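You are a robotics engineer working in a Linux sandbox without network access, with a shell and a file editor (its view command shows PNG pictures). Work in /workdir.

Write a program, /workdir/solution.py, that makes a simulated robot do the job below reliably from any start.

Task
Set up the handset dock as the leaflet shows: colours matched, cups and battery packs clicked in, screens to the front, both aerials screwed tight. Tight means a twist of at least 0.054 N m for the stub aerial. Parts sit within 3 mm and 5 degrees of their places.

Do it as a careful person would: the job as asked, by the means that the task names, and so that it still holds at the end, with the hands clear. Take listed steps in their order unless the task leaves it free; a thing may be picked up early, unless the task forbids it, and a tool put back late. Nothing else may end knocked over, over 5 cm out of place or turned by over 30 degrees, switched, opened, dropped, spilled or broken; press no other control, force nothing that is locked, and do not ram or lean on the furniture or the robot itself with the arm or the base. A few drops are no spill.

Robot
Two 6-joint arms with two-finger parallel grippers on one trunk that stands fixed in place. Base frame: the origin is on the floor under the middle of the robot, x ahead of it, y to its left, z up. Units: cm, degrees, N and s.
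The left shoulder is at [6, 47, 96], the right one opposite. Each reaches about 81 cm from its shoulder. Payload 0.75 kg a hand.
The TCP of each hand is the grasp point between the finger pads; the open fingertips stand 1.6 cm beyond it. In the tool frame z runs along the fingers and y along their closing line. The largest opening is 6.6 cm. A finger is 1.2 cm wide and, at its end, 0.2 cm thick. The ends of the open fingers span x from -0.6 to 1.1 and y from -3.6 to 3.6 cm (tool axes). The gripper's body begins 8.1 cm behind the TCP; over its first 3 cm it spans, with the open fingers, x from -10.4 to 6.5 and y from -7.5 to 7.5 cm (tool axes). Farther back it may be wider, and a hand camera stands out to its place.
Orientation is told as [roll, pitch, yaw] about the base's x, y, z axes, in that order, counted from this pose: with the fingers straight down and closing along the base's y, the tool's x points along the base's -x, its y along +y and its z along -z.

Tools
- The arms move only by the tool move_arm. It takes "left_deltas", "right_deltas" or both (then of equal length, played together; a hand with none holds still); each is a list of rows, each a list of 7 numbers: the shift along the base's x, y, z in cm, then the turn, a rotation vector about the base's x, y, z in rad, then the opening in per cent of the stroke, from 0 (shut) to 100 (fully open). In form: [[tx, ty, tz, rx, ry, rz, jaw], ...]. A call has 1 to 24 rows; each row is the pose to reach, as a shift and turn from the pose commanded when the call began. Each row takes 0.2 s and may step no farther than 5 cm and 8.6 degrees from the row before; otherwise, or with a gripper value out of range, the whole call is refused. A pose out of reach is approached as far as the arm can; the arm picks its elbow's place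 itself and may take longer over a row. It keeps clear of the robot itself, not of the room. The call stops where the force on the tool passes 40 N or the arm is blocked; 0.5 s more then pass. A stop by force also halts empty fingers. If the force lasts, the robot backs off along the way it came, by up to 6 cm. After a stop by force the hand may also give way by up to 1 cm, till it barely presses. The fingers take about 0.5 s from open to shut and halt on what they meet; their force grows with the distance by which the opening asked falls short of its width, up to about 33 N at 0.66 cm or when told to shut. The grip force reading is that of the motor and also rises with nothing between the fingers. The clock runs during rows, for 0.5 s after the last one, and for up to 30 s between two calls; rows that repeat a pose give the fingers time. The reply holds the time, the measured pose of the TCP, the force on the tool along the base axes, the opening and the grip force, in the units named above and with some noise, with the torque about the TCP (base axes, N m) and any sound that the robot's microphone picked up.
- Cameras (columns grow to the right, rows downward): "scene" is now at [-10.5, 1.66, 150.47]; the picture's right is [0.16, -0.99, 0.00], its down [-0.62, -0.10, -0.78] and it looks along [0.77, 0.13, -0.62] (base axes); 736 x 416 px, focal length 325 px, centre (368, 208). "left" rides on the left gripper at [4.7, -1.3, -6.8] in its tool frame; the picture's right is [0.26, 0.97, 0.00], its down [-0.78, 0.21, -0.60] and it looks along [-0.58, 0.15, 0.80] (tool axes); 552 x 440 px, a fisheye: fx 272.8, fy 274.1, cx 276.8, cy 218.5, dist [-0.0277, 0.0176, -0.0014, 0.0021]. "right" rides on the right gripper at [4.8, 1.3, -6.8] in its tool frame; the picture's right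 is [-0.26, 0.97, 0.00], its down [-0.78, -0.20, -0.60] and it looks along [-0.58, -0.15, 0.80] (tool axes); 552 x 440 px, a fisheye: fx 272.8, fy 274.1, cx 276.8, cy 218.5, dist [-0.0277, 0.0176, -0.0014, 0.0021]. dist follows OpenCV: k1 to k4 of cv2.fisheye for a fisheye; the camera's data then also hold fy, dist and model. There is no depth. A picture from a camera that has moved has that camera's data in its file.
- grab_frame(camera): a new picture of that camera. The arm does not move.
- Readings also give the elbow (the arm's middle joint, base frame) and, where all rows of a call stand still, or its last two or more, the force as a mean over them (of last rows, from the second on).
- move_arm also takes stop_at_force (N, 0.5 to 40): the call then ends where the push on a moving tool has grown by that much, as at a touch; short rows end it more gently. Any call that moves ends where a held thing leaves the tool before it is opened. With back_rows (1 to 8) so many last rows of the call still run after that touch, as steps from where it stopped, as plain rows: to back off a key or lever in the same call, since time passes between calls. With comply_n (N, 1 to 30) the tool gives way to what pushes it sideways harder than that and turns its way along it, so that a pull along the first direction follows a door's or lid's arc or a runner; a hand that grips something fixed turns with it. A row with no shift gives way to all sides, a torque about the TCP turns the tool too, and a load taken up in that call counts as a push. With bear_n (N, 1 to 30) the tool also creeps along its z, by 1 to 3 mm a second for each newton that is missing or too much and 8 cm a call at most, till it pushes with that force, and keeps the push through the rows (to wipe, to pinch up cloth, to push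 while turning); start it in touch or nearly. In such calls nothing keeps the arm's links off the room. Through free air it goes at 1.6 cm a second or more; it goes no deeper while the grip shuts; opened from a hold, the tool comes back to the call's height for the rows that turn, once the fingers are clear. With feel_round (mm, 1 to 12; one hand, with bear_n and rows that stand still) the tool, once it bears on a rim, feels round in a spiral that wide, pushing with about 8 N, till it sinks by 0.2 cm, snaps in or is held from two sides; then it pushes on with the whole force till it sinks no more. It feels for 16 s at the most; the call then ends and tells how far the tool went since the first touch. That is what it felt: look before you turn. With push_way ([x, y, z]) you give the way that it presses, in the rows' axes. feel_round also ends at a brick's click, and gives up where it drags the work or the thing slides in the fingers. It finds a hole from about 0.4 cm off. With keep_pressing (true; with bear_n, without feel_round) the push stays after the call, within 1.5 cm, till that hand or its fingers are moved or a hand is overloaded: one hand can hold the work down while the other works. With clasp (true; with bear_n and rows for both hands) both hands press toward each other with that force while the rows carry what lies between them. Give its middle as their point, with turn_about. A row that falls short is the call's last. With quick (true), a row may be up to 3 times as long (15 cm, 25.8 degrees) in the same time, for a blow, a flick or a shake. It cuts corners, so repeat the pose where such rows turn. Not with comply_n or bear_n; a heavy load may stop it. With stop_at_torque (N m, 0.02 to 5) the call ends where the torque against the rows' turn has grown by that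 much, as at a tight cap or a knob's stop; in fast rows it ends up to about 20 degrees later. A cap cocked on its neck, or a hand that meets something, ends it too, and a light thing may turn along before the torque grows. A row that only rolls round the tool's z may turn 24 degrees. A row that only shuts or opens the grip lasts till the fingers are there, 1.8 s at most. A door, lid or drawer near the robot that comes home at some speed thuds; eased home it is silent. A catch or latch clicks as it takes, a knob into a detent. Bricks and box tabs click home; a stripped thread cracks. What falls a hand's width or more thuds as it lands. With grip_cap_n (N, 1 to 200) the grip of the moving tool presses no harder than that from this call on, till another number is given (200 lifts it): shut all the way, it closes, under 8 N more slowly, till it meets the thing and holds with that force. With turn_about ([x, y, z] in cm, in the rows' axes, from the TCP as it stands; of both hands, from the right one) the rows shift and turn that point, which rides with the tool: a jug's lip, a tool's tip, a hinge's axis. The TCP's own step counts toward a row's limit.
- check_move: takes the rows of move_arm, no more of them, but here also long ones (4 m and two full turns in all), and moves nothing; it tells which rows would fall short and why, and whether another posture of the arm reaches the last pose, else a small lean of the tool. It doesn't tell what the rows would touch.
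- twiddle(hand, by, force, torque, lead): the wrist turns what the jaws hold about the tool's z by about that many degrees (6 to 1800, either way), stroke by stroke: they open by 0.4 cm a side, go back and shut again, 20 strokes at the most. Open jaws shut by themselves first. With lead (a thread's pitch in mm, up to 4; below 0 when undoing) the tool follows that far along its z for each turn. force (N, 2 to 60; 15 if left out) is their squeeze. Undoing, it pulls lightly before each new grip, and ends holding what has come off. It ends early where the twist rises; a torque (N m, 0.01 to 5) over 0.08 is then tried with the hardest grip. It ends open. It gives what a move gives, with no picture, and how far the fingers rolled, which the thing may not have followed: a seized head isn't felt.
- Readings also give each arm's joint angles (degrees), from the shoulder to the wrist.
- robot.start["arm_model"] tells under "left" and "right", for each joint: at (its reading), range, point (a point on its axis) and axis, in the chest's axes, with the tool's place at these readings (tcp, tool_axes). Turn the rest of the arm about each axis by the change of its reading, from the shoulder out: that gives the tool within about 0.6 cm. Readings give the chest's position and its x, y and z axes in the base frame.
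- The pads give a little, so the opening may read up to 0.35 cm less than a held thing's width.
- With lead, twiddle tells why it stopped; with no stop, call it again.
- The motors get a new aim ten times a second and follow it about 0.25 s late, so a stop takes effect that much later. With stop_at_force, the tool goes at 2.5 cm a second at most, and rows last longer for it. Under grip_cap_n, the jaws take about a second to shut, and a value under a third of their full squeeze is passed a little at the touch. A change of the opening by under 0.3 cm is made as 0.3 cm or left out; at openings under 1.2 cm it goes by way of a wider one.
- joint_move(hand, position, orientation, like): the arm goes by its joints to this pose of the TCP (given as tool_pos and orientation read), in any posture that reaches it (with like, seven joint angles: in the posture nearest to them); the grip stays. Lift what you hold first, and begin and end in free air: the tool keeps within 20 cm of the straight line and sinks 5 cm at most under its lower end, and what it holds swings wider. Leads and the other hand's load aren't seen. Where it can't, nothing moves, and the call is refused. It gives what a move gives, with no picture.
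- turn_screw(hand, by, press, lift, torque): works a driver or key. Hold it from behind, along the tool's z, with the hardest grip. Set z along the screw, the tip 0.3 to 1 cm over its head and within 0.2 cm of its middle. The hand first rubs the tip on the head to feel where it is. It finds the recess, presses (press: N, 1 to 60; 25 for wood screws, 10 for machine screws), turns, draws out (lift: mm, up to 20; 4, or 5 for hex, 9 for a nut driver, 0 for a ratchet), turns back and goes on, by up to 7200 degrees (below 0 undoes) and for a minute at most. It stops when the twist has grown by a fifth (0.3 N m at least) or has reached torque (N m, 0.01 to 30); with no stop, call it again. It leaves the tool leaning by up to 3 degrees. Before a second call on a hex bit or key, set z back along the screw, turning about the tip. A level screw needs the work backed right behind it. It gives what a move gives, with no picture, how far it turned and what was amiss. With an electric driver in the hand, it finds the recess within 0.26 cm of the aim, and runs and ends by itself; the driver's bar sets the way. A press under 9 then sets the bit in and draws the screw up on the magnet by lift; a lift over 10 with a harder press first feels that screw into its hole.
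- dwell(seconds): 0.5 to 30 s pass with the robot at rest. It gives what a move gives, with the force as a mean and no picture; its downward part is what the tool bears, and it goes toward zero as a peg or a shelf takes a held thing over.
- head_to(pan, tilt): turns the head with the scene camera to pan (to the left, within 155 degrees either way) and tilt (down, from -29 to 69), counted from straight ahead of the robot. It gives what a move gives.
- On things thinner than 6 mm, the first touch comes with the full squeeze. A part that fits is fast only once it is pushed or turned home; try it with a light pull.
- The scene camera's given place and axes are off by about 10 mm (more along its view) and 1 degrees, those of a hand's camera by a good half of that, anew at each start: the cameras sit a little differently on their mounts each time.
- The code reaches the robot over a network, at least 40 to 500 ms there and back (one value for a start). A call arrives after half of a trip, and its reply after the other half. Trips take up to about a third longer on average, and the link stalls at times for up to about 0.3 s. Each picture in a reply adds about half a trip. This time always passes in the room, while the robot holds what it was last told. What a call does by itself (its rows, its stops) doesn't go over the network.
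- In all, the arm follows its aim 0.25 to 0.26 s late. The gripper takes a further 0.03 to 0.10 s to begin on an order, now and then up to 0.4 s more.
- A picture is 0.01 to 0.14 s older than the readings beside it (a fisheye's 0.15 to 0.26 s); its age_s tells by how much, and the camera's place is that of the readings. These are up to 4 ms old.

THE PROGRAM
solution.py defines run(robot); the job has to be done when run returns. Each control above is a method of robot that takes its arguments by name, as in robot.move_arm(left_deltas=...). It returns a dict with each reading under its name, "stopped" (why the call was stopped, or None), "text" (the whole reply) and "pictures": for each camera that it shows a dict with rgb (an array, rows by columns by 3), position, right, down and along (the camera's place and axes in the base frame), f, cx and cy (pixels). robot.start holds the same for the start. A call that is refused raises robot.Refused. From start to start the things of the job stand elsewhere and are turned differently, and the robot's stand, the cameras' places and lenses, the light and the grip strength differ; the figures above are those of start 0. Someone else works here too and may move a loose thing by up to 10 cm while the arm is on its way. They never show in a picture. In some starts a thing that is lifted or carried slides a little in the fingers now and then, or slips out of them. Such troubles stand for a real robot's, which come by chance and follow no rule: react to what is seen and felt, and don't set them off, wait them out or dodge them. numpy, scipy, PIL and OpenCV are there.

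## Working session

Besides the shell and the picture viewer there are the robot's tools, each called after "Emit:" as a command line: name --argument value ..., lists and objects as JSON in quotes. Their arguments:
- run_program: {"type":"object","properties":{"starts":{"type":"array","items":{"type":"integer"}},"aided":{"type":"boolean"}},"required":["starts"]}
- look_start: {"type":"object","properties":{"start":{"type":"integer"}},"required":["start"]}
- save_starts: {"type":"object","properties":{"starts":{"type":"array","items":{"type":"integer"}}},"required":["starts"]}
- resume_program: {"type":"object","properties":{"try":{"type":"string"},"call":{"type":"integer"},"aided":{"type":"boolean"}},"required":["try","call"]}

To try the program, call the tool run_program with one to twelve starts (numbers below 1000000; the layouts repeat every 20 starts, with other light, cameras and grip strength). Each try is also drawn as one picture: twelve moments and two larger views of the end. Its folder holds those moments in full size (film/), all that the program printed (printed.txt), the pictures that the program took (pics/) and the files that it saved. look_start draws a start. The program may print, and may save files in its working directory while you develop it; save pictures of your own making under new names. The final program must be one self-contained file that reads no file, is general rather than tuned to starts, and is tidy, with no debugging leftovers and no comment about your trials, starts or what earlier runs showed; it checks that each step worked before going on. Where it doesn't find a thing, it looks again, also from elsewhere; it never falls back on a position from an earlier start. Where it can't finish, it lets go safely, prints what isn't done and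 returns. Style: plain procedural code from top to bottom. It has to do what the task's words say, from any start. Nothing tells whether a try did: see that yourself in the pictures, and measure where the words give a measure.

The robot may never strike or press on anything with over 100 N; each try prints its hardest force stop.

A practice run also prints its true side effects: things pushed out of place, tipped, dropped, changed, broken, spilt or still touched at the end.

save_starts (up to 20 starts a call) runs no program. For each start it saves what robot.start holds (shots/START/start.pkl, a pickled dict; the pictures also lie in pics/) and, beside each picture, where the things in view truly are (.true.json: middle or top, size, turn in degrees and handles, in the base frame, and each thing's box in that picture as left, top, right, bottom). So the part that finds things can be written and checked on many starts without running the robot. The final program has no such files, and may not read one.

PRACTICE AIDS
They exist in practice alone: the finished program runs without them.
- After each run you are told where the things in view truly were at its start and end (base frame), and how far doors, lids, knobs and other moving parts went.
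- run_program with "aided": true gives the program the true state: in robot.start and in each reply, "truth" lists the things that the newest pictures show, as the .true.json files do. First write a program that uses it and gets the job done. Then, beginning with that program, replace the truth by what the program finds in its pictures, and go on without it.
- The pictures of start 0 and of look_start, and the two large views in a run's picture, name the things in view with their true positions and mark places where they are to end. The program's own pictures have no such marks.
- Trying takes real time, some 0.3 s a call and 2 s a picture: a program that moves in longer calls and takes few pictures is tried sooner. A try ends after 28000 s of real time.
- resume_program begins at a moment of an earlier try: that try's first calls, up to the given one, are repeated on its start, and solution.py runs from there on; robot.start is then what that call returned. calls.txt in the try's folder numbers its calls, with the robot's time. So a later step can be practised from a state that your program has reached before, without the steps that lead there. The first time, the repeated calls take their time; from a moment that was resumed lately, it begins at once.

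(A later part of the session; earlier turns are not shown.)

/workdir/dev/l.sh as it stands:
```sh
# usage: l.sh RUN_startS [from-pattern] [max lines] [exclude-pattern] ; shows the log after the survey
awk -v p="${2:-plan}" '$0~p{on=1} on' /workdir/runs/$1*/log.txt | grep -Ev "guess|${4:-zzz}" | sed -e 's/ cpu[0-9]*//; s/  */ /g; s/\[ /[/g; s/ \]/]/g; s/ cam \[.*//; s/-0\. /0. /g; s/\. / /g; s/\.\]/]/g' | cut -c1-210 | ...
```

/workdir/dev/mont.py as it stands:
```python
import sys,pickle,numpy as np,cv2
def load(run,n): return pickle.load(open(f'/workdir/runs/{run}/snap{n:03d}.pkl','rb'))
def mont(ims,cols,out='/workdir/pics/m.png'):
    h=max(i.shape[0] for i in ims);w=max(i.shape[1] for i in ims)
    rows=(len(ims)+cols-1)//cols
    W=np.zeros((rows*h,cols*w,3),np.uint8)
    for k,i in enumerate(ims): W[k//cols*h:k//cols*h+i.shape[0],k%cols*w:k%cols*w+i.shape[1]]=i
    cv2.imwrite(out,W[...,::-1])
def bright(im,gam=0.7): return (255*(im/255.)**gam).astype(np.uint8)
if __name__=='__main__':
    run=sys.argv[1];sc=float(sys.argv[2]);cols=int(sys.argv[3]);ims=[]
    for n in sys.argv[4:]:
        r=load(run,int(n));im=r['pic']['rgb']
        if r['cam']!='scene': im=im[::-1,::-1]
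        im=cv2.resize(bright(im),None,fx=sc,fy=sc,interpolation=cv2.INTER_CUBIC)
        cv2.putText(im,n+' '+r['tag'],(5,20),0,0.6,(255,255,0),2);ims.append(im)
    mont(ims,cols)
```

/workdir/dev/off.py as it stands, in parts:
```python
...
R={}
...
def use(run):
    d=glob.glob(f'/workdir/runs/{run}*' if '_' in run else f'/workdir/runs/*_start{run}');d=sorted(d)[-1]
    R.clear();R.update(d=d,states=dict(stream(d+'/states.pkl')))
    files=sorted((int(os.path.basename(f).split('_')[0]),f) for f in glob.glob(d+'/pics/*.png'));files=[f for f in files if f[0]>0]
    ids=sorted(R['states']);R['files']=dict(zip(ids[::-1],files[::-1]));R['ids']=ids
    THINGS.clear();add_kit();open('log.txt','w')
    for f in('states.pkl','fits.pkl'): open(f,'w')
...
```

```bash
cd /workdir && sh dev/l.sh 025_start43 "DONE the yellow cup" 230 "zzz" | sed -n 40,230p | cut -c1-170 | head -130
```

```text
[221 448s] down [0.02 0.02 -0.03] [0.1 0 -0.2] F [-3 4 4] M [-0.19, 0.01, -0.01] gap 5.14
[225 455s] plan green handset left total 0.62 pick 0.07 place 0.23 to [-0.09 1 9.55] [0 0 1] grasp [0.01 0 6.98] dir [-0.25 -0.43 -0.87] [0.5 0 -0.87] [-64 49 55 30 64 10
[228 463s] fit 104 [228] | green handset 0.98 145 [0.03 0.02 0] [0 0 -0.5]
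[228 463s] TRUTH green handset [-12.4 30 6.5] mine-true [-0.06 0 0.01] yaw 59.0 tilt 90
[233 470s] fit 105 [233] | green handset 0.86 88 [0.01 0.02 -0] [0 0 -0.1]
[233 470s] TRUTH green handset [-12.4 30 6.5] mine-true [-0.06 0.02 0.01] yaw 59.0 tilt 90
[240 488s] fit 106 [240] | green handset 0.96 82 [0.18 -0.04 0.04] [-0.4 -2 -0]
[240 488s] TRUTH green handset [-0.3 0.8 17.7] mine-true [0.17 -0.02 0.01] yaw 180.0 tilt 90
[240 488s] fit 107 [240] | dock 0.96 95 [0.08 0.02 -0] [0 0 0.2]
[240 488s] TRUTH dock [0 0 2] mine-true [0 0.02 -0.02] yaw 0.0 tilt 0
[240 488s] ATTEMPT green handset left [0 0 0] [0 0 0]
[244 494s] fit 108 [244] | green handset 0.96 82 [0.04 -0.04 -0.06] [-0.1 0.1 0.4]
[244 494s] TRUTH green handset [-0.1 1 13.8] mine-true [0.1 -0.02 0.1] yaw 180.0 tilt 92
[244 494s] fit 109 [244] | dock 0.97 95 [0.02 0.01 -0] [0 0 0.1]
[244 494s] TRUTH dock [0 0 2] mine-true [0.02 0.03 -0.02] yaw 0.0 tilt 0
[248 500s] hover [-0.04 0.05 3.69] [0.2 0.1 0.1] F [0 1 -5] gap 5.14
[249 501s] lower 2.92 0 [0.02 -0.15 3.18] [-0.3 -0.1 -0.1] F [1 -1 1] gap 5.14
[250 502s] lower 1.93 0 [0.13 -0.12 2.25] [-0.3 -0.1 -0.1] F [0 -2 2] gap 5.14
[251 504s] lower 1.93 3 [-0.09 -0.09 1.75] [-0.2 0.4 -0] F [1 -4 1] gap 5.14
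[252 505s] lower 0.97 0 [0.45 -0.11 1.62] [-0.4 -0.7 -0.1] F [3 -6 7] gap 5.14
[253 506s] lower 0.97 3 [0.59 -0.11 1.55] [-0.7 -0.9 -0.2] F [5 -8 10] gap 5.14
[254 508s] lower 0.97 7 [0.58 -0.09 1.55] [-0.6 -0.8 -0.2] F [0 2 9] gap 5.14
[256 511s] ATTEMPT green handset left [0 0 0] [0 0 0]
[259 514s] fit 110 [259] | green handset 0.22 83 [-0.06 -0.01 0.14] [0.1 0.4 -0.2]
[259 514s] TRUTH green handset [-0.1 1 14.1] mine-true [0.07 0.03 0.14] yaw 180.0 tilt 97
[259 514s] fit 111 [259] | green handset 0.64 97 [0.29 -0.01 -0.01] [-0.2 -5.4 -1.2]
[259 514s] TRUTH green handset [-0.1 1 14.1] mine-true [-0.37 0 0.06] yaw 180.0 tilt 97
[259 514s] fit 112 [259] | green handset 0.27 120 [0.02 -0.01 0.03] [-1.4 -1.8 2.7]
[259 514s] TRUTH green handset [-0.1 1 14.1] mine-true [-0.59 0.13 -0.68] yaw 180.0 tilt 97
[259 514s] fit 113 [259] | green handset 0.63 91 [-0.01 0.04 0.04] [-0.6 2.4 -1.9]
[259 514s] TRUTH green handset [-0.1 1 14.1] mine-true [-0.93 0.35 0.4] yaw 180.0 tilt 97
[259 514s] fit 114 [259] | green handset 0.97 89 [-0.5 -0.02 0.31] [-0.7 0.4 0.8]
[259 514s] TRUTH green handset [-0.1 1 14.1] mine-true [-0.39 0.05 0.21] yaw 180.0 tilt 97
[259 514s] fit 115 [259] | dock 0.97 105 [0.01 -0.01 -0] [0 0 0]
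[259 514s] TRUTH dock [0 0 2] mine-true [0.03 0.02 -0.02] yaw 0.0 tilt 0
[260 517s] hover [-0.04 -0.06 3.67] [0.3 0.1 -0.1] F [7 -16 -4] gap 5.14
[261 518s] lower 2.92 0 [0.17 -0.3 3.47] [-0.5 -0.5 0] F [3 -8 1] gap 5.14
[262 519s] lower 2.92 1.5 [0.19 -0.29 3.46] [-0.3 -0.7 -0.4] F [1 -5 4] gap 5.14
[263 521s] lower 2.92 4 [0.19 -0.28 3.45] [-0.3 -0.8 -0.4] F [3 -11 8] gap 5.14
[265 524s] ATTEMPT green handset left [0 0 0] [-0.13 0.2 0]
[268 526s] fit 116 [268] | green handset 0.97 84 [-0.06 0.02 0.01] [0 0.8 0]
[268 526s] TRUTH green handset [0.3 1.3 13.7] mine-true [-0.44 0.04 0.16] yaw 181.0 tilt 88
[268 526s] fit 117 [268] | dock 0.97 201 [-0.06 -0.01 0] [0 0 -0.3]
[268 526s] TRUTH dock [0 0 2] mine-true [-0.03 0.01 -0.02] yaw 0.0 tilt 0
[269 528s] hover [-0.17 0.12 3.74] [-0.1 0.2 -0.1] F [6 -14 -4] gap 5.14
[270 530s] lower 2.92 0 [-0.02 0.13 3.36] [-0.2 -0.6 -0.3] F [1 -6 4] gap 5.14
[271 531s] lower 2.92 1.5 [0 0.12 3.36] [-0.3 -0.7 -0.4] F [-2 4 4] gap 5.14
[272 532s] lower 2.92 4 [0 0.12 3.37] [-0.3 -0.5 -0.2] F [-2 3 3] gap 5.14
[274 535s] ATTEMPT green handset left [0 0 0] [-0.13 0.11 0]
[276 537s] fit 118 [276] | green handset 0.96 83 [-0.03 0 0] [0 0.2 0.1]
[276 537s] TRUTH green handset [0.3 1.2 14] mine-true [-0.41 -0.01 0.12] yaw 180.0 tilt 86
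[276 537s] fit 119 [276] | dock 0.97 210 [0.01 0.01 0] [0 0 0.1]
[276 537s] TRUTH dock [0 0 2] mine-true [-0.02 0.02 -0.02] yaw 0.0 tilt 0
[278 540s] hover [-0.18 0.07 3.95] [-0.2 0 -0.2] F [0 -2 0] gap 5.14
[279 542s] lower 2.92 0 [-0.08 -0.01 3.36] [-0.3 -0.2 -0.2] F [1 -4 4] gap 5.14
[280 543s] lower 2.92 1.5 [-0.05 -0.05 3.36] [-0.4 -0.5 -0.2] F [0 -1 5] gap 5.14
[281 544s] lower 2.92 4 [-0.05 -0.04 3.36] [-0.3 -0.5 -0.2] F [0 -1 7] gap 5.14
[283 547s] ATTEMPT green handset left [0.2 0 0] [-0.09 0.14 0]
[285 548s] fit 120 [285] | green handset 0.97 84 [-0.02 0 -0.03] [0.1 0.1 0]
[285 548s] TRUTH green handset [0.6 1.3 13.6] mine-true [-0.45 0 0.05] yaw 180.0 tilt 86
[285 548s] fit 121 [285] | dock 0.97 210 [0 -0.01 -0] [0 0 -0]
[285 548s] TRUTH dock [0 0 2] mine-true [-0.02 0.01 -0.02] yaw 0.0 tilt 0
[286 550s] hover [0.17 0.13 4.01] [-0.2 0 0.2] F [-2 6 0] gap 5.14
[287 552s] lower 2.92 0 [0.2 -0.06 3.46] [-0.5 0 -0.1] F [2 -1 1] gap 5.14
[288 553s] lower 2.92 1.5 [0.12 0.04 3.35] [-0.3 -0.1 -0] F [-2 4 1] gap 5.14
[289 555s] lower 2.92 4 [0.12 0.05 3.33] [-0.1 -0.2 -0.2] F [1 -6 9] gap 5.14
[291 558s] ATTEMPT green handset left [-0.17 0.14 0] [-0.04 0.1 0]
[294 560s] fit 122 [294] | green handset 0.97 84 [0.01 0.02 -0.01] [-0.1 0 0.1]
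[294 560s] TRUTH green handset [0.3 1.3 13.8] mine-true [-0.45 0.07 0.1] yaw 180.0 tilt 86
[294 560s] fit 123 [294] | dock 0.97 210 [0.01 0.02 -0] [0 0 0]
[294 560s] TRUTH dock [0 0 2] mine-true [-0.01 0.03 -0.02] yaw 0.0 tilt 0
[300 569s] hover [-0.14 0.2 3.85] [-0.2 -0.1 0.2] F [-5 14 -2] gap 5.14
[301 570s] lower 2.92 0 [-0.12 0 3.34] [-0.6 -0.3 -0.3] F [1 -2 4] gap 5.14
[302 572s] lower 2.92 1.5 [-0.11 0.01 3.33] [-0.6 -0.4 -0.3] F [-4 6 3] gap 5.14
[303 573s] lower 2.92 4 [-0.11 0.02 3.32] [-0.5 -0.4 -0.2] F [-1 2 6] gap 5.14
[305 576s] ATTEMPT green handset left [0.04 -0.24 0] [-0.08 0.19 0]
[307 577s] fit 124 [307] | green handset 0.96 83 [0.01 0.02 0.01] [0 0 0]
[307 577s] TRUTH green handset [0.5 1.1 14] mine-true [-0.51 0.05 0.02] yaw 180.0 tilt 87
[307 577s] fit 125 [307] | dock 0.98 211 [0.01 0 0] [0 0 -0]
[307 577s] TRUTH dock [0 0 2] mine-true [0 0.04 -0.02] yaw 0.0 tilt 0
[309 581s] hover [0 -0.1 3.89] [-0.2 -0.1 0] F [-2 5 -0] gap 5.14
[310 582s] lower 2.92 0 [0.04 -0.16 3.34] [-0.2 -0.2 0] F [0 -1 3] gap 5.14
[311 583s] lower 2.92 1.5 [0.05 -0.18 3.32] [-0.2 -0.6 -0.2] F [2 -5 7] gap 5.14
[312 584s] lower 2.92 4 [0.05 -0.18 3.32] [-0.2 -0.6 -0.2] F [2 -7 10] gap 5.14
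[314 588s] ATTEMPT green handset left [0.13 0.23 0] [-0.08 0.16 0]
[317 590s] fit 126 [317] | green handset 0.96 82 [0.07 -0.05 0.01] [0.5 -1 0.3]
[317 590s] TRUTH green handset [0.5 1.4 13.6] mine-true [-0.41 0.04 0.06] yaw 180.0 tilt 87
[317 590s] fit 127 [317] | dock 0.97 203 [0.01 -0.01 -0] [0 0 -0]
[317 590s] TRUTH dock [0 0 2] mine-true [0 0.03 -0.02] yaw 0.0 tilt 0
[319 594s] hover [0.03 0.36 3.63] [0.2 -0.2 -0.1] F [6 -14 -4] gap 5.14
[320 595s] lower 2.92 0 [0.14 0.27 3.47] [-0.3 -0.6 -0.2] F [2 -9 6] gap 5.14
[321 597s] lower 2.92 1.5 [0.15 0.27 3.48] [-0.4 -0.5 -0.1] F [-4 9 3] gap 5.14
[322 598s] lower 2.92 4 [0.16 0.27 3.46] [-0.3 -0.6 -0.1] F [2 -5 9] gap 5.14
[324 601s] ATTEMPT green handset left [-0.26 -0.1 0] [-0.1 0.13 0]
[327 604s] fit 128 [327] | green handset 0.97 87 [-0.07 0.01 0.01] [-0.2 1.6 -0.3]
[327 604s] TRUTH green handset [-0.1 0.9 14.1] mine-true [-0.38 0.08 0.09] yaw 180.0 tilt 89
[327 604s] fit 129 [327] | dock 0.99 219 [0 0 0] [0 0 0]
[327 604s] TRUTH dock [0 0 2] mine-true [0 0.02 -0.02] yaw 0.0 tilt 0
[333 612s] hover [-0.41 0.12 3.76] [0.2 0 0.1] F [-3 4 -3] gap 5.14
[334 613s] lower 2.92 0 [-0.29 -0.19 3.36] [-0.3 -0.2 -0] F [0 -2 3] gap 5.14
[335 615s] lower 2.92 1.5 [-0.26 -0.21 3.36] [-0.4 -0.3 0] F [-1 3 5] gap 5.14
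[336 616s] lower 2.92 4 [-0.26 -0.2 3.33] [-0.2 -0.4 -0.4] F [-1 -1 8] gap 5.14
[338 619s] ATTEMPT green handset left [0.28 -0.1 0] [-0.1 0.2 0]
[341 622s] fit 130 [341] | green handset 0.97 97 [-0.02 0 0.14] [0.2 0.4 0.1]
[341 622s] TRUTH green handset [0.7 1.1 13.9] mine-true [-0.5 0.11 0.09] yaw 180.0 tilt 87
[341 622s] fit 131 [341] | dock 0.97 269 [0 -0.01 0] [0 0 -0]
[341 622s] TRUTH dock [0 0 2] mine-true [-0.01 0.01 -0.01] yaw 0.0 tilt 0
[343 625s] hover [0.15 0.03 3.68] [-0.2 0.1 -0.3] F [1 -3 1] gap 5.14
[344 626s] lower 2.92 0 [0.25 -0.01 3.49] [-0.3 -0.3 -0.4] F [0 -3 3] gap 5.14
[345 628s] lower 2.92 1.5 [0.25 0 3.48] [-0.3 -0.3 -0.2] F [-4 10 3] gap 5.14
[346 629s] lower 2.92 4 [0.28 0 3.47] [-0.3 -0.6 0.1] F [-3 6 6] gap 5.14
[348 632s] ATTEMPT green handset left [-0.16 0.28 0] [-0.1 0.13 0]
[351 635s] fit 132 [351] | green handset 0.97 87 [0.03 -0.06 0.08] [0 0 0.2]
[351 635s] TRUTH green handset [0.2 1.4 13.7] mine-true [-0.47 0.05 0.06] yaw 180.0 tilt 87
[351 635s] fit 133 [351] | dock 0.84 261 [0.02 -0.01 0] [0 0 0]
[351 635s] TRUTH dock [0 0 2] mine-true [0.01 0 -0.01] yaw 0.0 tilt 0
[352 637s] hover [-0.28 0.32 3.87] [-0.2 -0.1 -0.1] F [4 -9 -2] gap 5.14
[353 638s] lower 2.92 0 [-0.22 0.25 3.68] [-0.4 -0.4 -0.1] F [0 -1 5] gap 5.14
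[354 640s] lower 2.92 1.5 [-0.19 0.25 3.66] [-0.2 -0.7 -0.3] F [-5 8 6] gap 5.14
[355 641s] lower 2.92 4 [-0.15 0.22 3.65] [-0.3 -0.7 -0.4] F [1 -5 10] gap 5.14
[357 644s] ATTEMPT green handset left [-0.06 -0.33 0] [-0.11 0.17 0]
[360 647s] fit 134 [360] | green handset 0.97 101 [0.04 0.09 -0.19] [-0.1 0.3 -0.3]
[360 647s] TRUTH green handset [0.2 0.9 13.8] mine-true [-0.35 0.03 0.04] yaw 180.0 tilt 87
[360 647s] fit 135 [360] | dock 0.95 312 [0.03 0.03 -0] [0 0 -0]
[360 647s] TRUTH dock [0 0 2] mine-true [0.04 0.03 -0.01] yaw 0.0 tilt 0
[363 651s] hover [-0.16 -0.24 3.93] [-0.1 -0.1 -0.3] F [0 -2 1] gap 5.14
[364 653s] lower 2.92 0 [-0.07 -0.23 3.35] [-0.1 -0.4 -0.2] F [0 -2 4] gap 5.14
[365 654s] lower 2.92 1.5 [-0.06 -0.23 3.35] [-0.1 -0.4 -0.2] F [-5 10 4] gap 5.14
[366 656s] lower 2.92 4 [-0.05 -0.24 3.35] [-0.1 -0.4 -0.2] F [-3 2 8] gap 5.14
[368 659s] ATTEMPT green handset left [0.28 0.23 0] [-0.11 0.1 0]
```

```bash
cd /workdir && sh dev/l.sh 025_start48 "DONE the green stylus" 400 "TRUTH.*dock" | grep -v "fit [0-9]* \[[0-9]*, " | cut -c1-190 | head -70; grep -n "guess blue stylus" runs/025_start48/log.txt | cut -c1-200 | head -40
```

```text
[552 975s] DONE the green stylus
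[552 975s] plan blue stylus right total 0.97 pick 0.07 place 0.47 to [-3.61 6.03 5.69] [0 0 1] grasp [-0.01 0 6.79] dir [0.06 -0.71 -0.7] [0.61 0.35 -0.71] [64 56 52 -37 38 59]
[555 983s] fit 180 [555] | blue stylus 0.88 61 [0.33 0.52 0.01] [-7.5 5.6 -0]
[555 983s] TRUTH blue stylus [-10 -35.5 5.3] mine-true [0 0.14 0.16] yaw -2.0 tilt 12
[560 989s] fit 181 [560] | blue stylus 0.00 61 [-0.02 0 -0] [0 0.1 -0]
[560 989s] TRUTH blue stylus [-10 -35.5 5.3] mine-true [-0.01 0.14 0.16] yaw -2.0 tilt 12
[560 989s] fit 182 [560] | blue stylus 0.00 11 [0.01 0 0] [0 0.4 -0]
[560 989s] TRUTH blue stylus [-10 -35.5 5.3] mine-true [-0.83 0.08 0.17] yaw -2.0 tilt 12
[560 989s] fit 183 [560] | blue stylus 0.15 17 [-0.04 0.01 -0] [-0.1 -0.2 0]
[560 989s] TRUTH blue stylus [-10 -35.5 5.3] mine-true [-1.43 0.93 0.13] yaw -2.0 tilt 12
[560 989s] fit 184 [560] | blue stylus 0.00 8 [0 0 -0] [0 0 -0]
[560 989s] TRUTH blue stylus [-10 -35.5 5.3] mine-true [-0.94 0.53 0.3] yaw -2.0 tilt 12
[560 989s] fit 185 [560] | blue stylus 0.00 4 [-0.01 0 -0] [0 0.1 -0]
[560 989s] TRUTH blue stylus [-10 -35.5 5.3] mine-true [-0.96 0.89 0.31] yaw -2.0 tilt 12
[560 989s] FORGET blue stylus
[560 989s] NOPICK blue stylus 3.15
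[562 993s] FORGET blue stylus
[623 1144s] FOUND blue stylus 0 0 0
[623 1144s] FORGET blue stylus
[686 1306s] FOUND blue stylus 0 0 0
[686 1306s] FORGET blue stylus
[750 1470s] FOUND blue stylus 0 0 0
[750 1470s] FORGET blue stylus
[761 1500s] FOUND blue stylus 1.0 [-9.92 -35.31 5.39] [-0.15 -0.13 0.98]
[761 1500s] plan blue stylus right total 0.97 pick 0.07 place 0.47 to [-3.61 6.03 5.69] [0 0 1] grasp [0.01 0 6.79] dir [0 0.59 -0.81] [0.61 0.35 -0.71] [64 56 52 -37 38 59]
[763 1504s] fit 187 [763] | blue stylus 0.97 92 [-0.06 0.01 0.02] [0.6 0.2 0]
[763 1504s] TRUTH blue stylus [-10 -35.5 5.3] mine-true [0.02 0.2 0.11] yaw -2.0 tilt 12
[767 1508s] fit 188 [767] | blue stylus 0.96 90 [-0.04 -0.12 0.03] [1.7 -0.6 -0]
[767 1508s] TRUTH blue stylus [-10 -35.5 5.3] mine-true [-0.02 0.08 0.15] yaw -2.0 tilt 12
[774 1524s] fit 189 [774] | blue stylus 0.90 37 [0 0.03 -0] [-0.8 0.8 0]
[774 1524s] TRUTH blue stylus [-3.7 6.3 11.5] mine-true [0 0.12 -0.03] yaw -55.0 tilt 2
[774 1524s] fit 190 [774] | dock 0.97 383 [0.01 0.01 -0] [0 0 -0.1]
[774 1524s] ATTEMPT blue stylus right [0 0 0] [0 0 0]
[777 1527s] fit 191 [777] | blue stylus 0.89 52 [-0.06 -0.05 0.01] [-0.2 0.4 0]
[777 1527s] TRUTH blue stylus [-3.5 5.8 8.6] mine-true [-0.07 0.03 0.18] yaw -54.0 tilt 2
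[777 1527s] fit 192 [777] | dock 0.97 457 [-0.01 -0.03 -0] [0 0 0]
[780 1531s] hover [0.05 -0.06 2.77] [0.1 0.2 -0.3] F [-5 -10 0] gap 0.64
[781 1533s] lower 1.74 0 [-0.04 0.06 1.89] [0.1 0.2 0] F [2 3 3] gap 0.64
[782 1534s] lower 0.86 0 [-0.04 0.1 1.06] [0.1 0.1 0.4] F [1 2 3] gap 0.64
[783 1536s] lower 0.00 0 [0.03 0.05 0.31] [0.1 0.1 0.1] F [1 2 2] gap 0.64
[784 1537s] lower 0.00 3 [0.01 -0.01 0.14] [0.1 0 -0.1] F [2 3 4] gap 0.64
[785 1538s] lower 0.00 4 [-0.01 -0.03 0.13] [-0.1 0.1 -0.1] F [-3 -8 6] gap 0.64
[790 1544s] fit 193 [790] | dock 0.97 408 [0.02 0.01 0] [0 0 -0.1]
[790 1544s] fit 194 [790] | blue stylus 0.95 62 [0.03 0 0.17] [0.8 1 -0]
[790 1544s] TRUTH blue stylus [-3.3 6 5.7] mine-true [-0.24 0.04 0.16] yaw -55.0 tilt 4
[790 1544s] LEFT [-0.02 0.09 0.17] [1.2 0.5 0] F [-1 0 -4] M [0.12, -0.03, 0.02] gap 3.15
[790 1544s] DONE the blue stylus
[790 1544s] plan yellow stylus right total 0.31 pick 0.02 place 0.11 to [-3.59 -13.96 5.72] [0 0 1] grasp [0.01 0 4.98] dir [0.43 -0.17 -0.89] [0.5 0 -0.87] [55 36 89 -34 43 80]
[793 1553s] fit 195 [793] | yellow stylus 0.97 90 [0.48 0.46 0] [-7.9 3.6 0]
[793 1553s] TRUTH yellow stylus [-10 -30 5.3] mine-true [0.18 0.05 0.11] yaw -2.0 tilt 12
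[799 1560s] fit 196 [799] | yellow stylus 0.97 89 [-0.22 0.03 0.02] [0.8 2.2 -0]
[799 1560s] TRUTH yellow stylus [-10 -30 5.3] mine-true [-0.04 0.08 0.13] yaw -2.0 tilt 12
[806 1571s] fit 197 [806] | yellow stylus 0.92 57 [0.07 0.04 0.14] [0.3 -1.4 -0]
[806 1571s] TRUTH yellow stylus [-3.6 -13.9 12.7] mine-true [-0.02 0.16 0.17] yaw 15.0 tilt 1
[806 1571s] fit 198 [806] | dock 0.97 375 [-0.05 0.01 0] [0 0 0.3]
[806 1571s] ATTEMPT yellow stylus right [0 0 0] [0 0 0]
[810 1576s] fit 199 [810] | yellow stylus 0.95 56 [-0.12 -0.02 0.01] [-0.4 -1.2 -0]
[810 1576s] TRUTH yellow stylus [-3.6 -14.1 9] mine-true [-0.05 0.07 0.12] yaw 15.0 tilt 1
[810 1576s] fit 200 [810] | dock 0.95 372 [-0.02 0 -0] [0 0 0.1]
[811 1578s] hover [-0.05 -0.07 2.66] [0.3 0.1 0.1] F [-4 -5 1] gap 0.67
[812 1579s] lower 1.74 0 [-0.04 -0.08 1.72] [0 0.1 -0.1] F [-5 -7 2] gap 0.67
[813 1580s] lower 0.86 0 [0.09 -0.02 0.94] [0 -0.3 0.2] F [1 1 2] gap 0.67
[814 1582s] lower 0.00 0 [0.02 0.04 0.09] [0 -0.1 0.5] F [-3 -4 5] gap 0.67
[815 1583s] lower 0.00 4 [0.03 0.05 0.08] [0 -0.1 0.4] F [2 1 10] gap 0.67
[820 1589s] fit 201 [820] | dock 0.94 412 [0.02 -0.01 0] [0 0 -0.1]
[820 1589s] fit 202 [820] | yellow stylus 0.97 88 [0.03 0.03 0.29] [-0.9 1.5 -0]
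[820 1589s] TRUTH yellow stylus [-3.4 -14 5.7] mine-true [-0.14 0.05 0.31] yaw 15.0 tilt 4
[820 1589s] LEFT [-0.1 -0.05 0.29] [-0.9 1.5 0] F [1 0 -3] M [0.03, 0.06, 0.09] gap 3.17
[820 1589s] DONE the yellow stylus
[822 1593s] fit 203 [822] | dock 0.94 754 [0.1 0.01 -0] [0 0 0.1]
168:[68 160s cpu30]    guess blue stylus [-10.33 -35.88   5.46] [-0.05 -0.01  1.  ] 0.91 371.0 0.6 60.95
577:[761 1500s cpu68]    guess blue stylus [ -9.92 -35.31   5.39] [-0.15 -0.13  0.98] 0.98 162.37 0.74 48.44
```

```bash
cd /workdir/dev && cat tint.py off.py && ls ../runs/025_start48 | head -20
```

```text
import sys
from off import *
use(sys.argv[1]); name=sys.argv[2]; ims=[]
pal=np.array([(128,128,128),(0,0,255),(0,200,0),(255,255,0),(0,0,0),(255,120,0)],np.uint8)
for n in map(int,sys.argv[3:]):
    p=pic(n); t=THINGS[name]; tt=tints(p)
    q=pixels(p,centre(t)).astype(int)
    print(n,'match',colour_match([p],t),'light',LINK['light'],'px',np.exp(np.median(p['log'][q[1]-5:q[1]+5,q[0]-5:q[0]+5].reshape(-1,3),0)-LINK['light'])-10)
    ims+= [(255*(p['rgb']/255.)**0.7).astype(np.uint8), pal[tt]]
h=[np.hstack(ims[k:k+2]) for k in range(0,len(ims),2)]
cv2.imwrite('/workdir/pics/m.png',np.vstack(h)[...,::-1])
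"""offline access to a run: from off import *; use(run); pic(n)"""
import sys,os,json,pickle,glob,types
sys.path.insert(0,'/workdir');os.makedirs("/tmp/off%d"%os.getpid(),exist_ok=True);os.chdir("/tmp/off%d"%os.getpid())
import solution as S
from solution import *
from mont import mont
R={}
def stream(p):
    f=open(p,'rb');out=[]
    while True:
        try: out.append(pickle.load(f))
        except EOFError: return out
def use(run):
    d=glob.glob(f'/workdir/runs/{run}*' if '_' in run else f'/workdir/runs/*_start{run}');d=sorted(d)[-1]
    R.clear();R.update(d=d,states=dict(stream(d+'/states.pkl')))
    files=sorted((int(os.path.basename(f).split('_')[0]),f) for f in glob.glob(d+'/pics/*.png'));files=[f for f in files if f[0]>0]
    ids=sorted(R['states']);R['files']=dict(zip(ids[::-1],files[::-1]));R['ids']=ids
    THINGS.clear();add_kit();open('log.txt','w')
    for f in('states.pkl','fits.pkl'): open(f,'w')
def setstate(s):
    ARM.update({h:dict(a) for h,a in s['ARM'].items()});LINK.update(s['link']);LINK['reading']=s['reading']
    for n,t in s['things'].items(): THINGS[n].update(t)
def state(n): setstate(R['states'][n])
def pic(n):
    state(n);f=R['files'][n][1];p=json.load(open(f[:-4]+'.json'));cam=f[:-4].split('_')[-1]
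    p=p.get('camera',p) if isinstance(p.get('camera'),dict) else p
    p={k:(np.array(v) if isinstance(v,list) else v) for k,v in p.items()};p['rgb']=cv2.imread(f)[...,::-1]
    LINK['robot']=types.SimpleNamespace(grab_frame=lambda camera:{'pictures':{camera:p}})
    DEV['calls']=n-1
    return grab(cam) if cam=='scene' else look(cam)
def show(p,things=None,cam=None,sc=2,mask=True,crop=None):
    im=(255*(p['rgb']/255.)**0.7).astype(np.uint8)
    if mask:
        e=cv2.morphologyEx(p['hidden'],cv2.MORPH_GRADIENT,np.ones((2,2)))>0;im[e]=(0,255,255)
    im=cv2.resize(im,None,fx=sc,fy=sc,interpolation=cv2.INTER_CUBIC);sc_=present_scene();allp=[]
    for t in things if things is not None else [t for t in placed() if t['kind']!='ground']:
        E=visible_edges(p,p['pose'] if cam is None else cam,sc_,t)
        if not len(E['points']): continue
        o,r,w=edge_response(p,E,3);met=(r*(np.abs(o)<.8)).max(1)>.4;allp.append(E['places'])
        for q,m,ww in zip(E['places'],met,w):
            x,y=np.round((q+.5)*sc-.5).astype(int);im[y:y+1+(sc>2),x:x+1+(sc>2)]=(255,255,255) if m else (255,0,0) if ww>.5 else (255,0,255)
    if crop and allp:
        c=((np.vstack(allp).min(0)+np.vstack(allp).max(0))/2*sc).astype(int);x0=int(np.clip(c[0]-crop//2,0,im.shape[1]-crop));y0=int(np.clip(c[1]-crop//2,0,im.shape[0]-crop));im=im[y0:y0+crop,x0:x0+crop]
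    im=im[::-1,::-1].copy() if 'dist' in p else im
    cv2.putText(im,str(p['id']),(5,20),0,0.6,(255,255,0),2);return im
def fitrec(k):
    if 'fits' not in R: R['fits']={f['n']:f for f in stream(R['d']+'/fits.pkl')}
    f=R['fits'][k];ps=[]
    for (i,_),pose in f['pics']: p=pic(i);p['pose']=pose;ps.append(p)
    setstate(f['state']);n=len(f['names']);cams=[moved(p['pose'],s,p['pose'][:3,3]) for p,s in zip(ps,f['steps'][n:])]
    return f,ps,cams
def showfit(k,sc=2,crop=None,every=False):
    f,ps,cams=fitrec(k);return [show(p,None if every else [THINGS[n] for n in f['names']],c,sc,crop=crop) for p,c in zip(ps,cams)]
if __name__=='__main__':
    use(sys.argv[1]);sc,cols,crop=float(sys.argv[2]),int(sys.argv[3]),int(sys.argv[4]);ims=[]
    for a in sys.argv[5:]: ims+=showfit(int(a[1:]),sc,crop) if a[0]=='f' else [show(pic(int(a)),sc=sc,crop=crop)]
    mont(ims,cols)
calls.pkl
calls.txt
film
film.png
fits.pkl
log.txt
pics
printed.txt
solution.py
states.pkl
steps.pkl
```

```bash
cd /workdir/dev && python3 -c "
from off import *
use('025_start48'); print([i for i in R['ids'] if 550<i<770])"; python3 off.py 025_start48 1 3 0 555 560 564 566 568 571
```

```text
Traceback (most recent call last):
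  File "<string>", line 2, in <module>
    from off import *
  File "/workdir/dev/off.py", line 6, in <module>
    from mont import mont
ModuleNotFoundError: No module named 'mont'
Traceback (most recent call last):
  File "/workdir/dev/off.py", line 56, in <module>
    for a in sys.argv[5:]: ims+=showfit(int(a[1:]),sc,crop) if a[0]=='f' else [show(pic(int(a)),sc=sc,crop=crop)]
                                                                                    ~~~^^^^^^^^
  File "/workdir/dev/off.py", line 25, in pic
    state(n);f=R['files'][n][1];p=json.load(open(f[:-4]+'.json'));cam=f[:-4].split('_')[-1]
    ~~~~~^^^
  File "/workdir/dev/off.py", line 23, in state
    def state(n): setstate(R['states'][n])
                           ~~~~~~~~~~~^^^
KeyError: 571
```

```bash
cd /workdir/dev && cat > ids.py <<'E'
import sys
from off import *
use(sys.argv[1]); print([i for i in R['ids'] if int(sys.argv[2])<=i<=int(sys.argv[3])])
E
python3 ids.py 025_start48 550 770
```

```text
[552, 555, 560, 564, 566, 568, 570, 572, 574, 578, 580, 582, 585, 587, 590, 592, 595, 599, 602, 604, 607, 610, 613, 615, 618, 620, 623, 627, 629, 631, 634, 636, 638, 641, 643, 645, 648, 651, 653, 656, 658, 661, 664, 666, 669, 672, 675, 678, 680, 683, 686, 689, 691, 693, 696, 698, 700, 704, 707, 710, 713, 715, 718, 720, 723, 726, 729, 731, 735, 738, 741, 744, 746, 748, 750, 754, 757, 759, 761, 763, 767]
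```

```bash
cd /workdir/dev && python3 off.py 025_start48 1 3 0 555 560 564 566 568 570
```

```text
(no output)
```

View /workdir/pics/m.png

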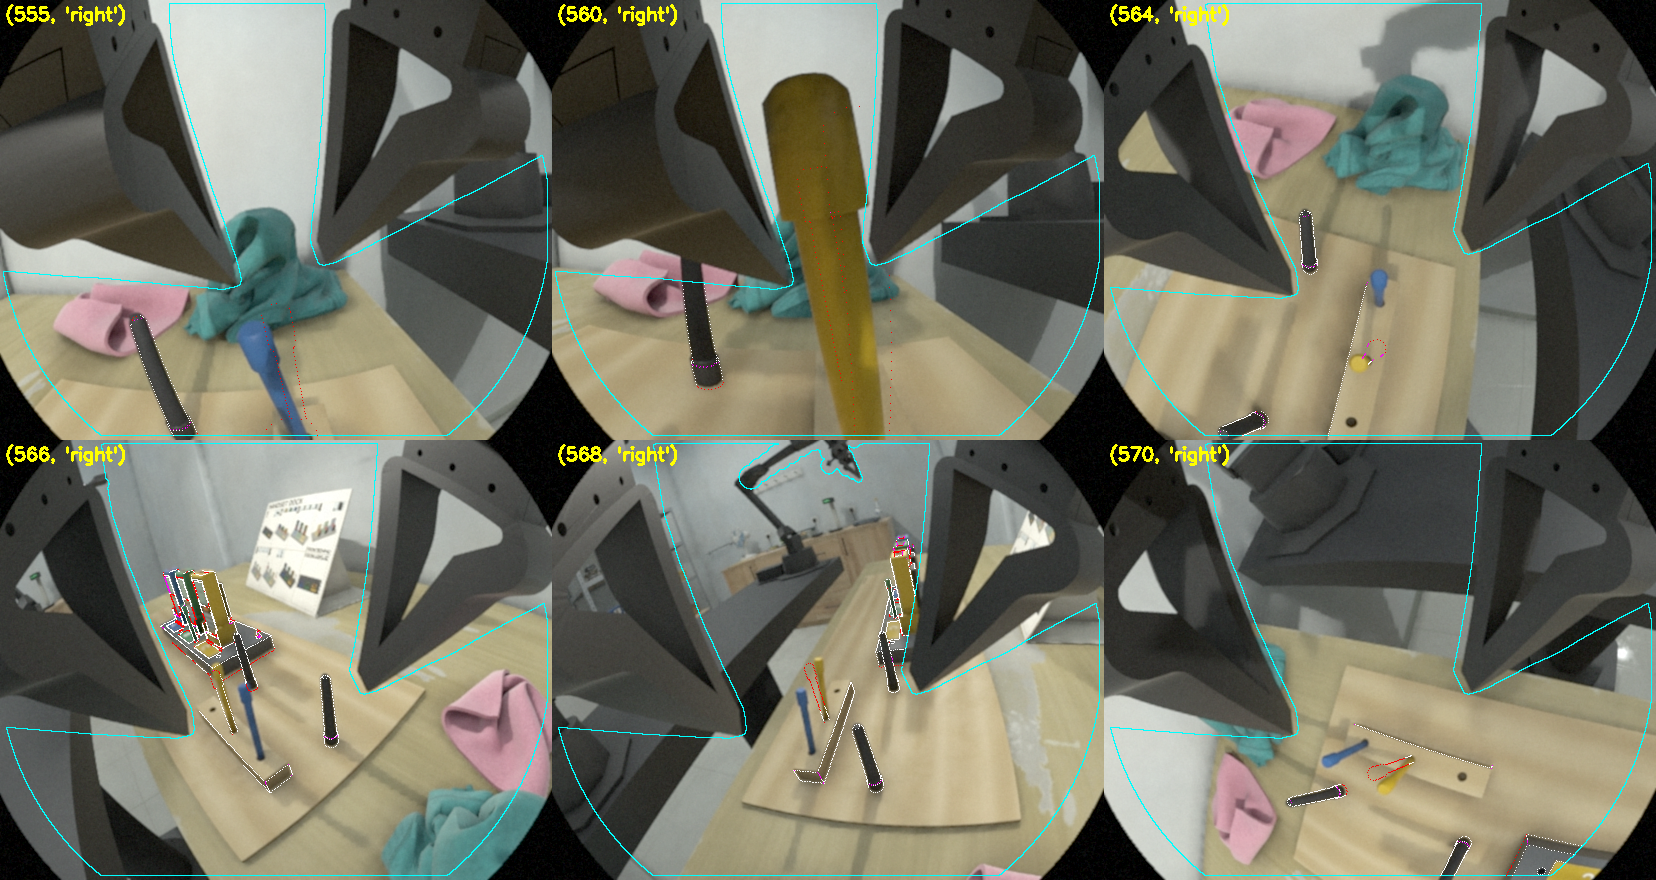

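```bash
cd /workdir && grep -v "fit \|view\|arm " runs/025_start52/log.txt | awk '/DONE finding/{exit} {print}' | cut -c1-170 | tail -62
```

```text
[342 860s cpu92]    guess blue cup [  6.68 -35.04   2.1 ] [-0. -0. -1.] 0.97 315.44 0.95 167.63
[342 860s cpu92]    guess blue cup [  6.62 -35.05   2.1 ] [0. 0. 1.] 0.78 326.6 0.95 163.32
[342 860s cpu92]    guess blue cup [  6.62 -34.97   1.91] [ 1. -0. -0.] 0.74 326.53 0.94 120.73
[342 860s cpu92]    guess blue cup [  6.67 -34.98   1.9 ] [ 1. -0.  0.] 0.96 364.89 0.93 173.94
[342 860s cpu92]    guess blue cup [  6.85 -34.97   1.91] [-1.  0. -0.] 0.71 347.08 0.91 86.0
[342 860s cpu92]    guess blue cup [  6.91 -34.96   1.9 ] [-1.  0. -0.] 0.94 321.31 0.92 163.95
[342 860s cpu92]    guess blue cup [  6.67 -34.35   3.1 ] [ 0.  1. -0.] 0.47 309.13 0.89 20.88
[342 860s cpu92]    guess blue cup [  6.72 -34.5    3.09] [ 0. -1.  0.] 0.4 292.82 0.91 -27.06
[342 860s cpu93]    guess blue cup [  6.67 -34.5    3.1 ] [-0.  1.  0.] 0.43 323.34 0.92 2.4
[342 860s cpu93]    guess blue cup [  6.53 -34.36   3.1 ] [-0. -1. -0.] 0.48 320.92 0.9 -0.77
[342 860s cpu93]    guess green cup [  6.66 -24.51   2.09] [ 0. -0.  1.] 0.98 493.74 0.96 439.54
[342 860s cpu94]    guess green cup [  6.65 -24.53   2.09] [ 0.  0. -1.] 0.77 507.82 0.97 181.67
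[342 860s cpu94]    guess green cup [  6.68 -24.52   2.09] [-0. -0. -1.] 0.92 495.32 0.96 233.95
[342 860s cpu94]    guess green cup [  6.66 -24.51   2.09] [-0.  0.  1.] 0.8 511.59 0.96 217.66
[342 860s cpu94]    guess green cup [  6.65 -24.47   1.91] [ 1. -0. -0.] 0.68 531.62 0.95 155.79
[342 860s cpu94]    guess green cup [  6.75 -24.45   1.9 ] [1. 0. 0.] 0.68 564.14 0.95 121.85
[342 860s cpu94]    guess green cup [  6.85 -24.49   1.91] [-1. -0. -0.] 0.6 558.58 0.93 69.63
[342 860s cpu95]    guess green cup [  6.86 -24.49   1.91] [-1.  0. -0.] 0.88 498.09 0.94 243.74
[342 860s cpu95]    guess green cup [  6.59 -25.47   3.11] [-0.  1. -0.] 0.5 463.54 0.92 19.93
[342 860s cpu95]    guess green cup [  6.63 -25.46   3.11] [ 0. -1.  0.] 0.48 468.28 0.92 16.08
[342 860s cpu95]    guess green cup [  6.74 -25.22   3.1 ] [-0.  1.  0.] 0.42 449.47 0.92 -16.46
[342 860s cpu95]    guess green cup [  6.6  -25.49   3.11] [ 0. -1. -0.] 0.52 448.0 0.91 51.7
[342 860s cpu96]    guess yellow cup [ -2.93 -29.13   2.09] [-0.  0.  1.] 0.81 508.58 0.9 191.04
[342 860s cpu96]    guess yellow cup [ -2.89 -29.2    2.09] [ 0.  0. -1.] 0.74 505.28 0.91 131.74
[342 860s cpu96]    guess yellow cup [ -2.94 -29.12   2.1 ] [-0.  0. -1.] 0.84 493.05 0.91 164.06
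[342 860s cpu96]    guess yellow cup [ -2.93 -29.13   2.09] [ 0. -0.  1.] 0.98 508.62 0.93 366.71
[342 860s cpu97]    guess yellow cup [ -2.91 -28.95   1.91] [1. 0. 0.] 0.68 470.13 0.88 124.94
[342 860s cpu97]    guess yellow cup [ -2.93 -29.02   1.91] [ 1. -0.  0.] 0.79 541.81 0.9 159.22
[342 860s cpu97]    guess yellow cup [ -2.93 -29.03   1.9 ] [-1.  0.  0.] 0.91 529.16 0.93 215.29
[342 860s cpu97]    guess yellow cup [ -2.92 -29.12   1.91] [-1. -0. -0.] 0.75 497.01 0.9 138.67
[342 860s cpu97]    guess blue stylus [-10.22 -35.95   5.44] [-0.05 -0.02  1.  ] 0.99 359.0 0.67 89.43
[342 860s cpu98]    guess green stylus [-10.21 -24.91   5.42] [-0.06 -0.01  1.  ] 0.95 281.48 0.76 81.92
[342 860s cpu98]    guess yellow stylus [-10.21 -30.43   5.43] [-0.06  0.    1.  ] 0.99 347.95 0.97 178.37
[342 860s cpu98]    guess pack 1 [-11.94  24.98   0.9 ] [ 1.  0. -0.] 0.66 430.36 0.84 63.78
[342 860s cpu99]    guess pack 1 [-11.98  24.97   0.9 ] [ 1. -0.  0.] 0.91 467.14 0.94 195.66
[342 860s cpu99]    guess pack 1 [-12.12  24.78   0.91] [-1.  0.  0.] 0.65 377.64 0.88 80.13
[342 860s cpu99]    guess pack 1 [-12.1   24.78   0.91] [-1. -0. -0.] 0.66 353.4 0.86 78.85
[342 860s cpu99]    guess pack 2 [-11.78  15.36   0.91] [ 1. -0.  0.] 0.45 528.09 0.86 9.22
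[342 860s cpu99]    guess pack 2 [-12.7   15.54   0.9 ] [ 1.  0. -0.] 0.93 538.11 0.94 238.29
[342 860s cpu100]    guess pack 2 [-12.57  15.34   0.91] [-1. -0.  0.] 0.66 424.88 0.92 96.12
[342 860s cpu100]    guess pack 2 [-12.64  15.38   0.91] [-1.  0.  0.] 0.69 430.93 0.9 106.34
[342 860s cpu100]    guess pack 3 [-11.92   8.96   0.9 ] [ 1.  0. -0.] 0.72 450.85 0.83 83.79
[342 860s cpu100]    guess pack 3 [-11.95   8.94   0.9 ] [ 1. -0.  0.] 0.95 446.71 0.92 191.43
[342 860s cpu100]    guess pack 3 [-12.14   8.71   0.91] [-1.  0.  0.] 0.85 374.16 0.87 107.4
[342 860s cpu101]    guess pack 3 [-12.13   8.71   0.91] [-1. -0. -0.] 0.84 361.22 0.87 100.02
[342 860s cpu101]    guess aerial 1 [ -2.91 -38.57   4.6 ] [-0. -0.  1.] 0.99 364.04 0.9 183.53
[342 860s cpu102]    guess aerial 2 [ -2.94 -22.43   4.6 ] [-0. -0.  1.] 0.99 377.19 0.75 127.23
[342 860s cpu102] survey 
   blue handset 0.61 [ 2.65 30.52  1.33] 
   green handset 0.57 [ 2.67 39.02  1.32] 
   yellow handset 0.47 [ 2.68 21.99  1.33] 
   blue cup 0.43 [  6.67 -35.05   2.09] 
   green cup 0.45 [  6.66 -24.51   2.09] 
   yellow cup 0.41 [ -2.93 -29.13   2.09] 
   blue stylus 1.00 [-10.22 -35.95   5.44] 
   green stylus 1.00 [-10.21 -24.91   5.42] 
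   yellow stylus 1.00 [-10.21 -30.43   5.43] 
   pack 1 0.59 [-11.98  24.97   0.9 ] 
   pack 2 0.55 [-12.7   15.54   0.9 ] 
   pack 3 0.44 [-11.95   8.94   0.9 ] 
   aerial 1 1.00 [ -2.91 -38.57   4.6 ] 
   aerial 2 1.00 [ -2.94 -22.43   4.6 ]
```

```bash
cd /workdir && sh dev/l.sh 025_start46 "DONE the left aerial" 75 "TRUTH.*dock" | cut -c1-170
```

```text
[787 1418s] DONE the left aerial
[791 1428s] fit 416 [791] | dock 0.97 816 [0.06 0.04 -0] [0 0 0.3]
[791 1428s] DOCK [-0.13 0.18 -0.01 0 0 0.02]
[791 1428s] plan aerial 2 right total 1.27 pick 0.01 place 1.01 to [4.54 -14.54 7.82] [0 0 1] grasp [-0.01 0 5.98] dir [-0.19 0.18 -0.97] [-0.19 0.18 -0.97] [31 52 47 17 
[794 1436s] fit 417 [794] | aerial 2 0.94 99 [0 0.02 0] [-0.1 0 -0]
[794 1436s] TRUTH aerial 2 [-3 -38.6 4.6] mine-true [0.03 0.1 0] yaw 0.0 tilt 0
[798 1440s] fit 418 [798] | aerial 2 0.97 103 [0.06 -0.08 0.01] [0 0 -0.3]
[798 1440s] TRUTH aerial 2 [-3 -38.6 4.6] mine-true [0.1 0.02 0.01] yaw 0.0 tilt 0
[804 1449s] fit 419 [804] | aerial 2 0.89 52 [-0.07 -0.01 -0.01] [0.3 0.5 0]
[804 1449s] TRUTH aerial 2 [4.4 -14.2 13.2] mine-true [0.01 -0.02 0.09] yaw 2.0 tilt 0
[804 1449s] fit 420 [804] | dock 0.70 131 [-0.04 -0.04 -0] [0 0 -0.4]
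[804 1449s] fit 421 [804] | dock 0.48 112 [-0.19 -0.04 0] [0 0 0]
[804 1449s] fit 422 [804] | dock 0.72 126 [0.01 -0.18 -0] [0 0 2.6]
[804 1449s] fit 423 [804] | dock 0.68 132 [-0.03 -0.49 0] [0 0 -2.3]
[804 1449s] fit 424 [804] | dock 0.71 121 [0.3 0.42 0] [0 0 -0.6]
[804 1449s] ATTEMPT aerial 2 right [0 0 0] [0 0 0]
[807 1453s] fit 425 [807] | aerial 2 0.92 48 [0.04 -0.04 -0.03] [0.8 0.2 -0]
[807 1453s] TRUTH aerial 2 [4.7 -14.6 9.6] mine-true [0.06 -0.05 0] yaw 1.0 tilt 1
[807 1453s] fit 426 [807] | dock 0.52 106 [0.01 -0.01 0] [0 0 -0]
[807 1453s] fit 427 [807] | dock 0.50 109 [-0.11 0.43 0] [0 0 1.3]
[807 1453s] fit 428 [807] | dock 0.53 109 [0.17 0.29 0] [0 0 1.2]
[807 1453s] fit 429 [807] | dock 0.50 101 [-0.23 -0.18 -0] [0 0 1.6]
[807 1453s] fit 430 [807] | dock 0.48 97 [0.1 -0.47 -0] [0 0 2.5]
[812 1460s] hover [-0.03 -0.02 1.1] [-0.1 0 -0.1] F [-8 -5 1] gap 1.03
[813 1461s] lower 0.29 0 [0.09 -0.04 0.41] [0.1 -0.4 -0.1] F [0 -1 3] gap 1.03
[814 1462s] lower 0.30 1.5 [0.05 -0.05 0.41] [0 0.1 0.1] F [-14 -8 2] gap 1.03
[815 1462s] fit 431 [815] | aerial 2 0.82 47 [0.03 0.01 -0.02] [1.1 1.1 -0.1]
[815 1462s] TRUTH aerial 2 [4.4 -14.6 8.2] mine-true [0.11 -0.06 -0] yaw 2.0 tilt 0
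[815 1462s] fit 432 [815] | dock 0.23 62 [0.01 0 0] [0 0 0.1]
[815 1462s] fit 433 [815] | dock 0.11 43 [-0.1 0.11 0] [0 0 -1]
[815 1462s] fit 434 [815] | dock 0.23 63 [0.14 -0.06 -0] [0 0 -2]
[815 1462s] fit 435 [815] | dock 0.00 127 [0.02 -0.26 -0] [0 0 0.5]
[815 1462s] fit 436 [815] | dock 0.10 66 [0.12 0.19 -0] [0 0 -0.6]
[815 1462s] ASIDE aerial 2 1.03
[818 1471s] fit 437 [818] | aerial 2 0.95 58 [-0.01 -0.01 0.09] [-0.3 0.2 0]
[818 1471s] TRUTH aerial 2 [-12.7 -18.1 9.9] mine-true [0.01 -0.06 0.16] yaw -30.0 tilt 1
[822 1476s] down [0.12 -0.14 0.12] [-0.1 -0.1 0.1] F [-5 -5 4] M [-0.08, 0.02, -0.02] gap 1.03
[823 1477s] down [0.09 -0.12 0.12] [-0.1 0 0.1] F [-4 -5 8] M [-0.24, 0.2, 0.04] gap 1.03
[830 1493s] fit 438 [830] | dock 0.97 726 [-0.01 0.02 0] [0 0 0.1]
[830 1493s] DOCK [-0.16 0.14 -0.01 0 0 0.01]
[830 1493s] plan aerial 2 right total 1.19 pick 0.01 place 1.01 to [4.43 -14.59 7.82] [0 0 1] grasp [0.01 0 5.98] dir [-0.18 0.18 -0.97] [-0.19 0.18 -0.97] [31 51 48 17 8
[834 1505s] fit 439 [834] | aerial 2 0.97 102 [-0.03 0.03 0] [0 0 0.2]
[834 1505s] TRUTH aerial 2 [-12.6 -18.1 4.6] mine-true [0 0.02 0] yaw -30.0 tilt 0
[838 1509s] fit 440 [838] | aerial 2 0.97 107 [0.01 -0.05 0] [0 0 0.3]
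[838 1509s] TRUTH aerial 2 [-12.6 -18.1 4.6] mine-true [0.01 -0.03 0] yaw -30.0 tilt 0
[845 1522s] fit 441 [845] | aerial 2 0.89 47 [-0.02 -0.01 0.03] [0.9 0.1 -0]
[845 1522s] TRUTH aerial 2 [4.6 -14.6 13.2] mine-true [0.03 -0.02 0.02] yaw -29.0 tilt 1
[845 1522s] fit 442 [845] | dock 0.63 150 [0 0 -0] [0 0 -0]
[845 1522s] fit 443 [845] | dock 0.38 106 [-0.17 0.03 0] [0 0 -0.3]
[845 1522s] fit 444 [845] | dock 0.63 148 [-0.11 -0.28 -0] [0 0 3.5]
[845 1522s] fit 445 [845] | dock 0.63 147 [-0.04 0.04 0] [0 0 1.9]
[845 1522s] fit 446 [845] | dock 0.62 152 [0.02 -0.51 -0] [0 0 -2]
[845 1522s] ATTEMPT aerial 2 right [0 0 0] [0 0 0]
[848 1526s] fit 447 [848] | aerial 2 0.93 50 [0.05 -0.05 -0.06] [1 0.3 -0]
[848 1526s] TRUTH aerial 2 [4.5 -14.3 9.5] mine-true [0.1 -0.13 0] yaw -29.0 tilt 1
[848 1526s] fit 448 [848] | dock 0.54 115 [0.01 -0.01 0] [0 0 -0]
[848 1526s] fit 449 [848] | dock 0.36 63 [0 0.07 0] [0 0 0.3]
[848 1526s] fit 450 [848] | dock 0.56 118 [0.18 0.3 0] [0 0 1.5]
[848 1526s] fit 451 [848] | dock 0.56 113 [-0.09 -0.08 -0] [0 0 -0.1]
[848 1526s] fit 452 [848] | dock 0.54 117 [0.25 -0.16 0] [0 0 -1.4]
[851 1531s] hover [-0.04 0.01 1.26] [0 0.1 0.2] F [2 1 -1] gap 1.03
[852 1532s] lower 0.29 0 [0.14 -0.06 0.4] [0.1 -0.2 -0.4] F [-8 -5 4] gap 1.03
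[853 1533s] lower 0.30 1.5 [0.11 -0.08 0.39] [-0.1 0.2 -0.1] F [-15 -9 4] gap 1.03
[854 1533s] fit 453 [854] | aerial 2 0.84 47 [-0.07 0.03 -0.05] [1 1.2 -0.1]
[854 1533s] TRUTH aerial 2 [4.4 -14.6 8.2] mine-true [0.08 -0.05 -0.05] yaw -30.0 tilt 0
[854 1533s] fit 454 [854] | dock 0.25 66 [0 -0.01 -0] [0 0 0.1]
[854 1533s] fit 455 [854] | dock 0.21 77 [-0.15 0.46 0] [0 0 -1.4]
[854 1533s] fit 456 [854] | dock 0.22 69 [-0.11 -0.05 0] [0 0 1.2]
[854 1533s] fit 457 [854] | dock 0.22 64 [0.04 -0.12 -0] [0 0 2]
[854 1533s] fit 458 [854] | dock 0.23 65 [0.06 -0.1 -0] [0 0 1]
[854 1533s] ASIDE aerial 2 1.03
[857 1542s] fit 459 [857] | aerial 2 0.95 55 [0 -0.04 0.14] [-0.2 0.3 -0]
[857 1542s] TRUTH aerial 2 [-12.6 6 10] mine-true [-0.06 -0.04 -0.02] yaw 254.0 tilt 1
[861 1548s] down [0.13 -0.11 0.09] [-0.1 -0.1 0.1] F [1 2 3] M [-0.09, 0.02, 0.02] gap 1.03
[862 1549s] down [0.11 -0.1 -0] [0 -0.3 0] F [6 11 3] M [-0.22, -0.04, 0.07] gap 1.03
```

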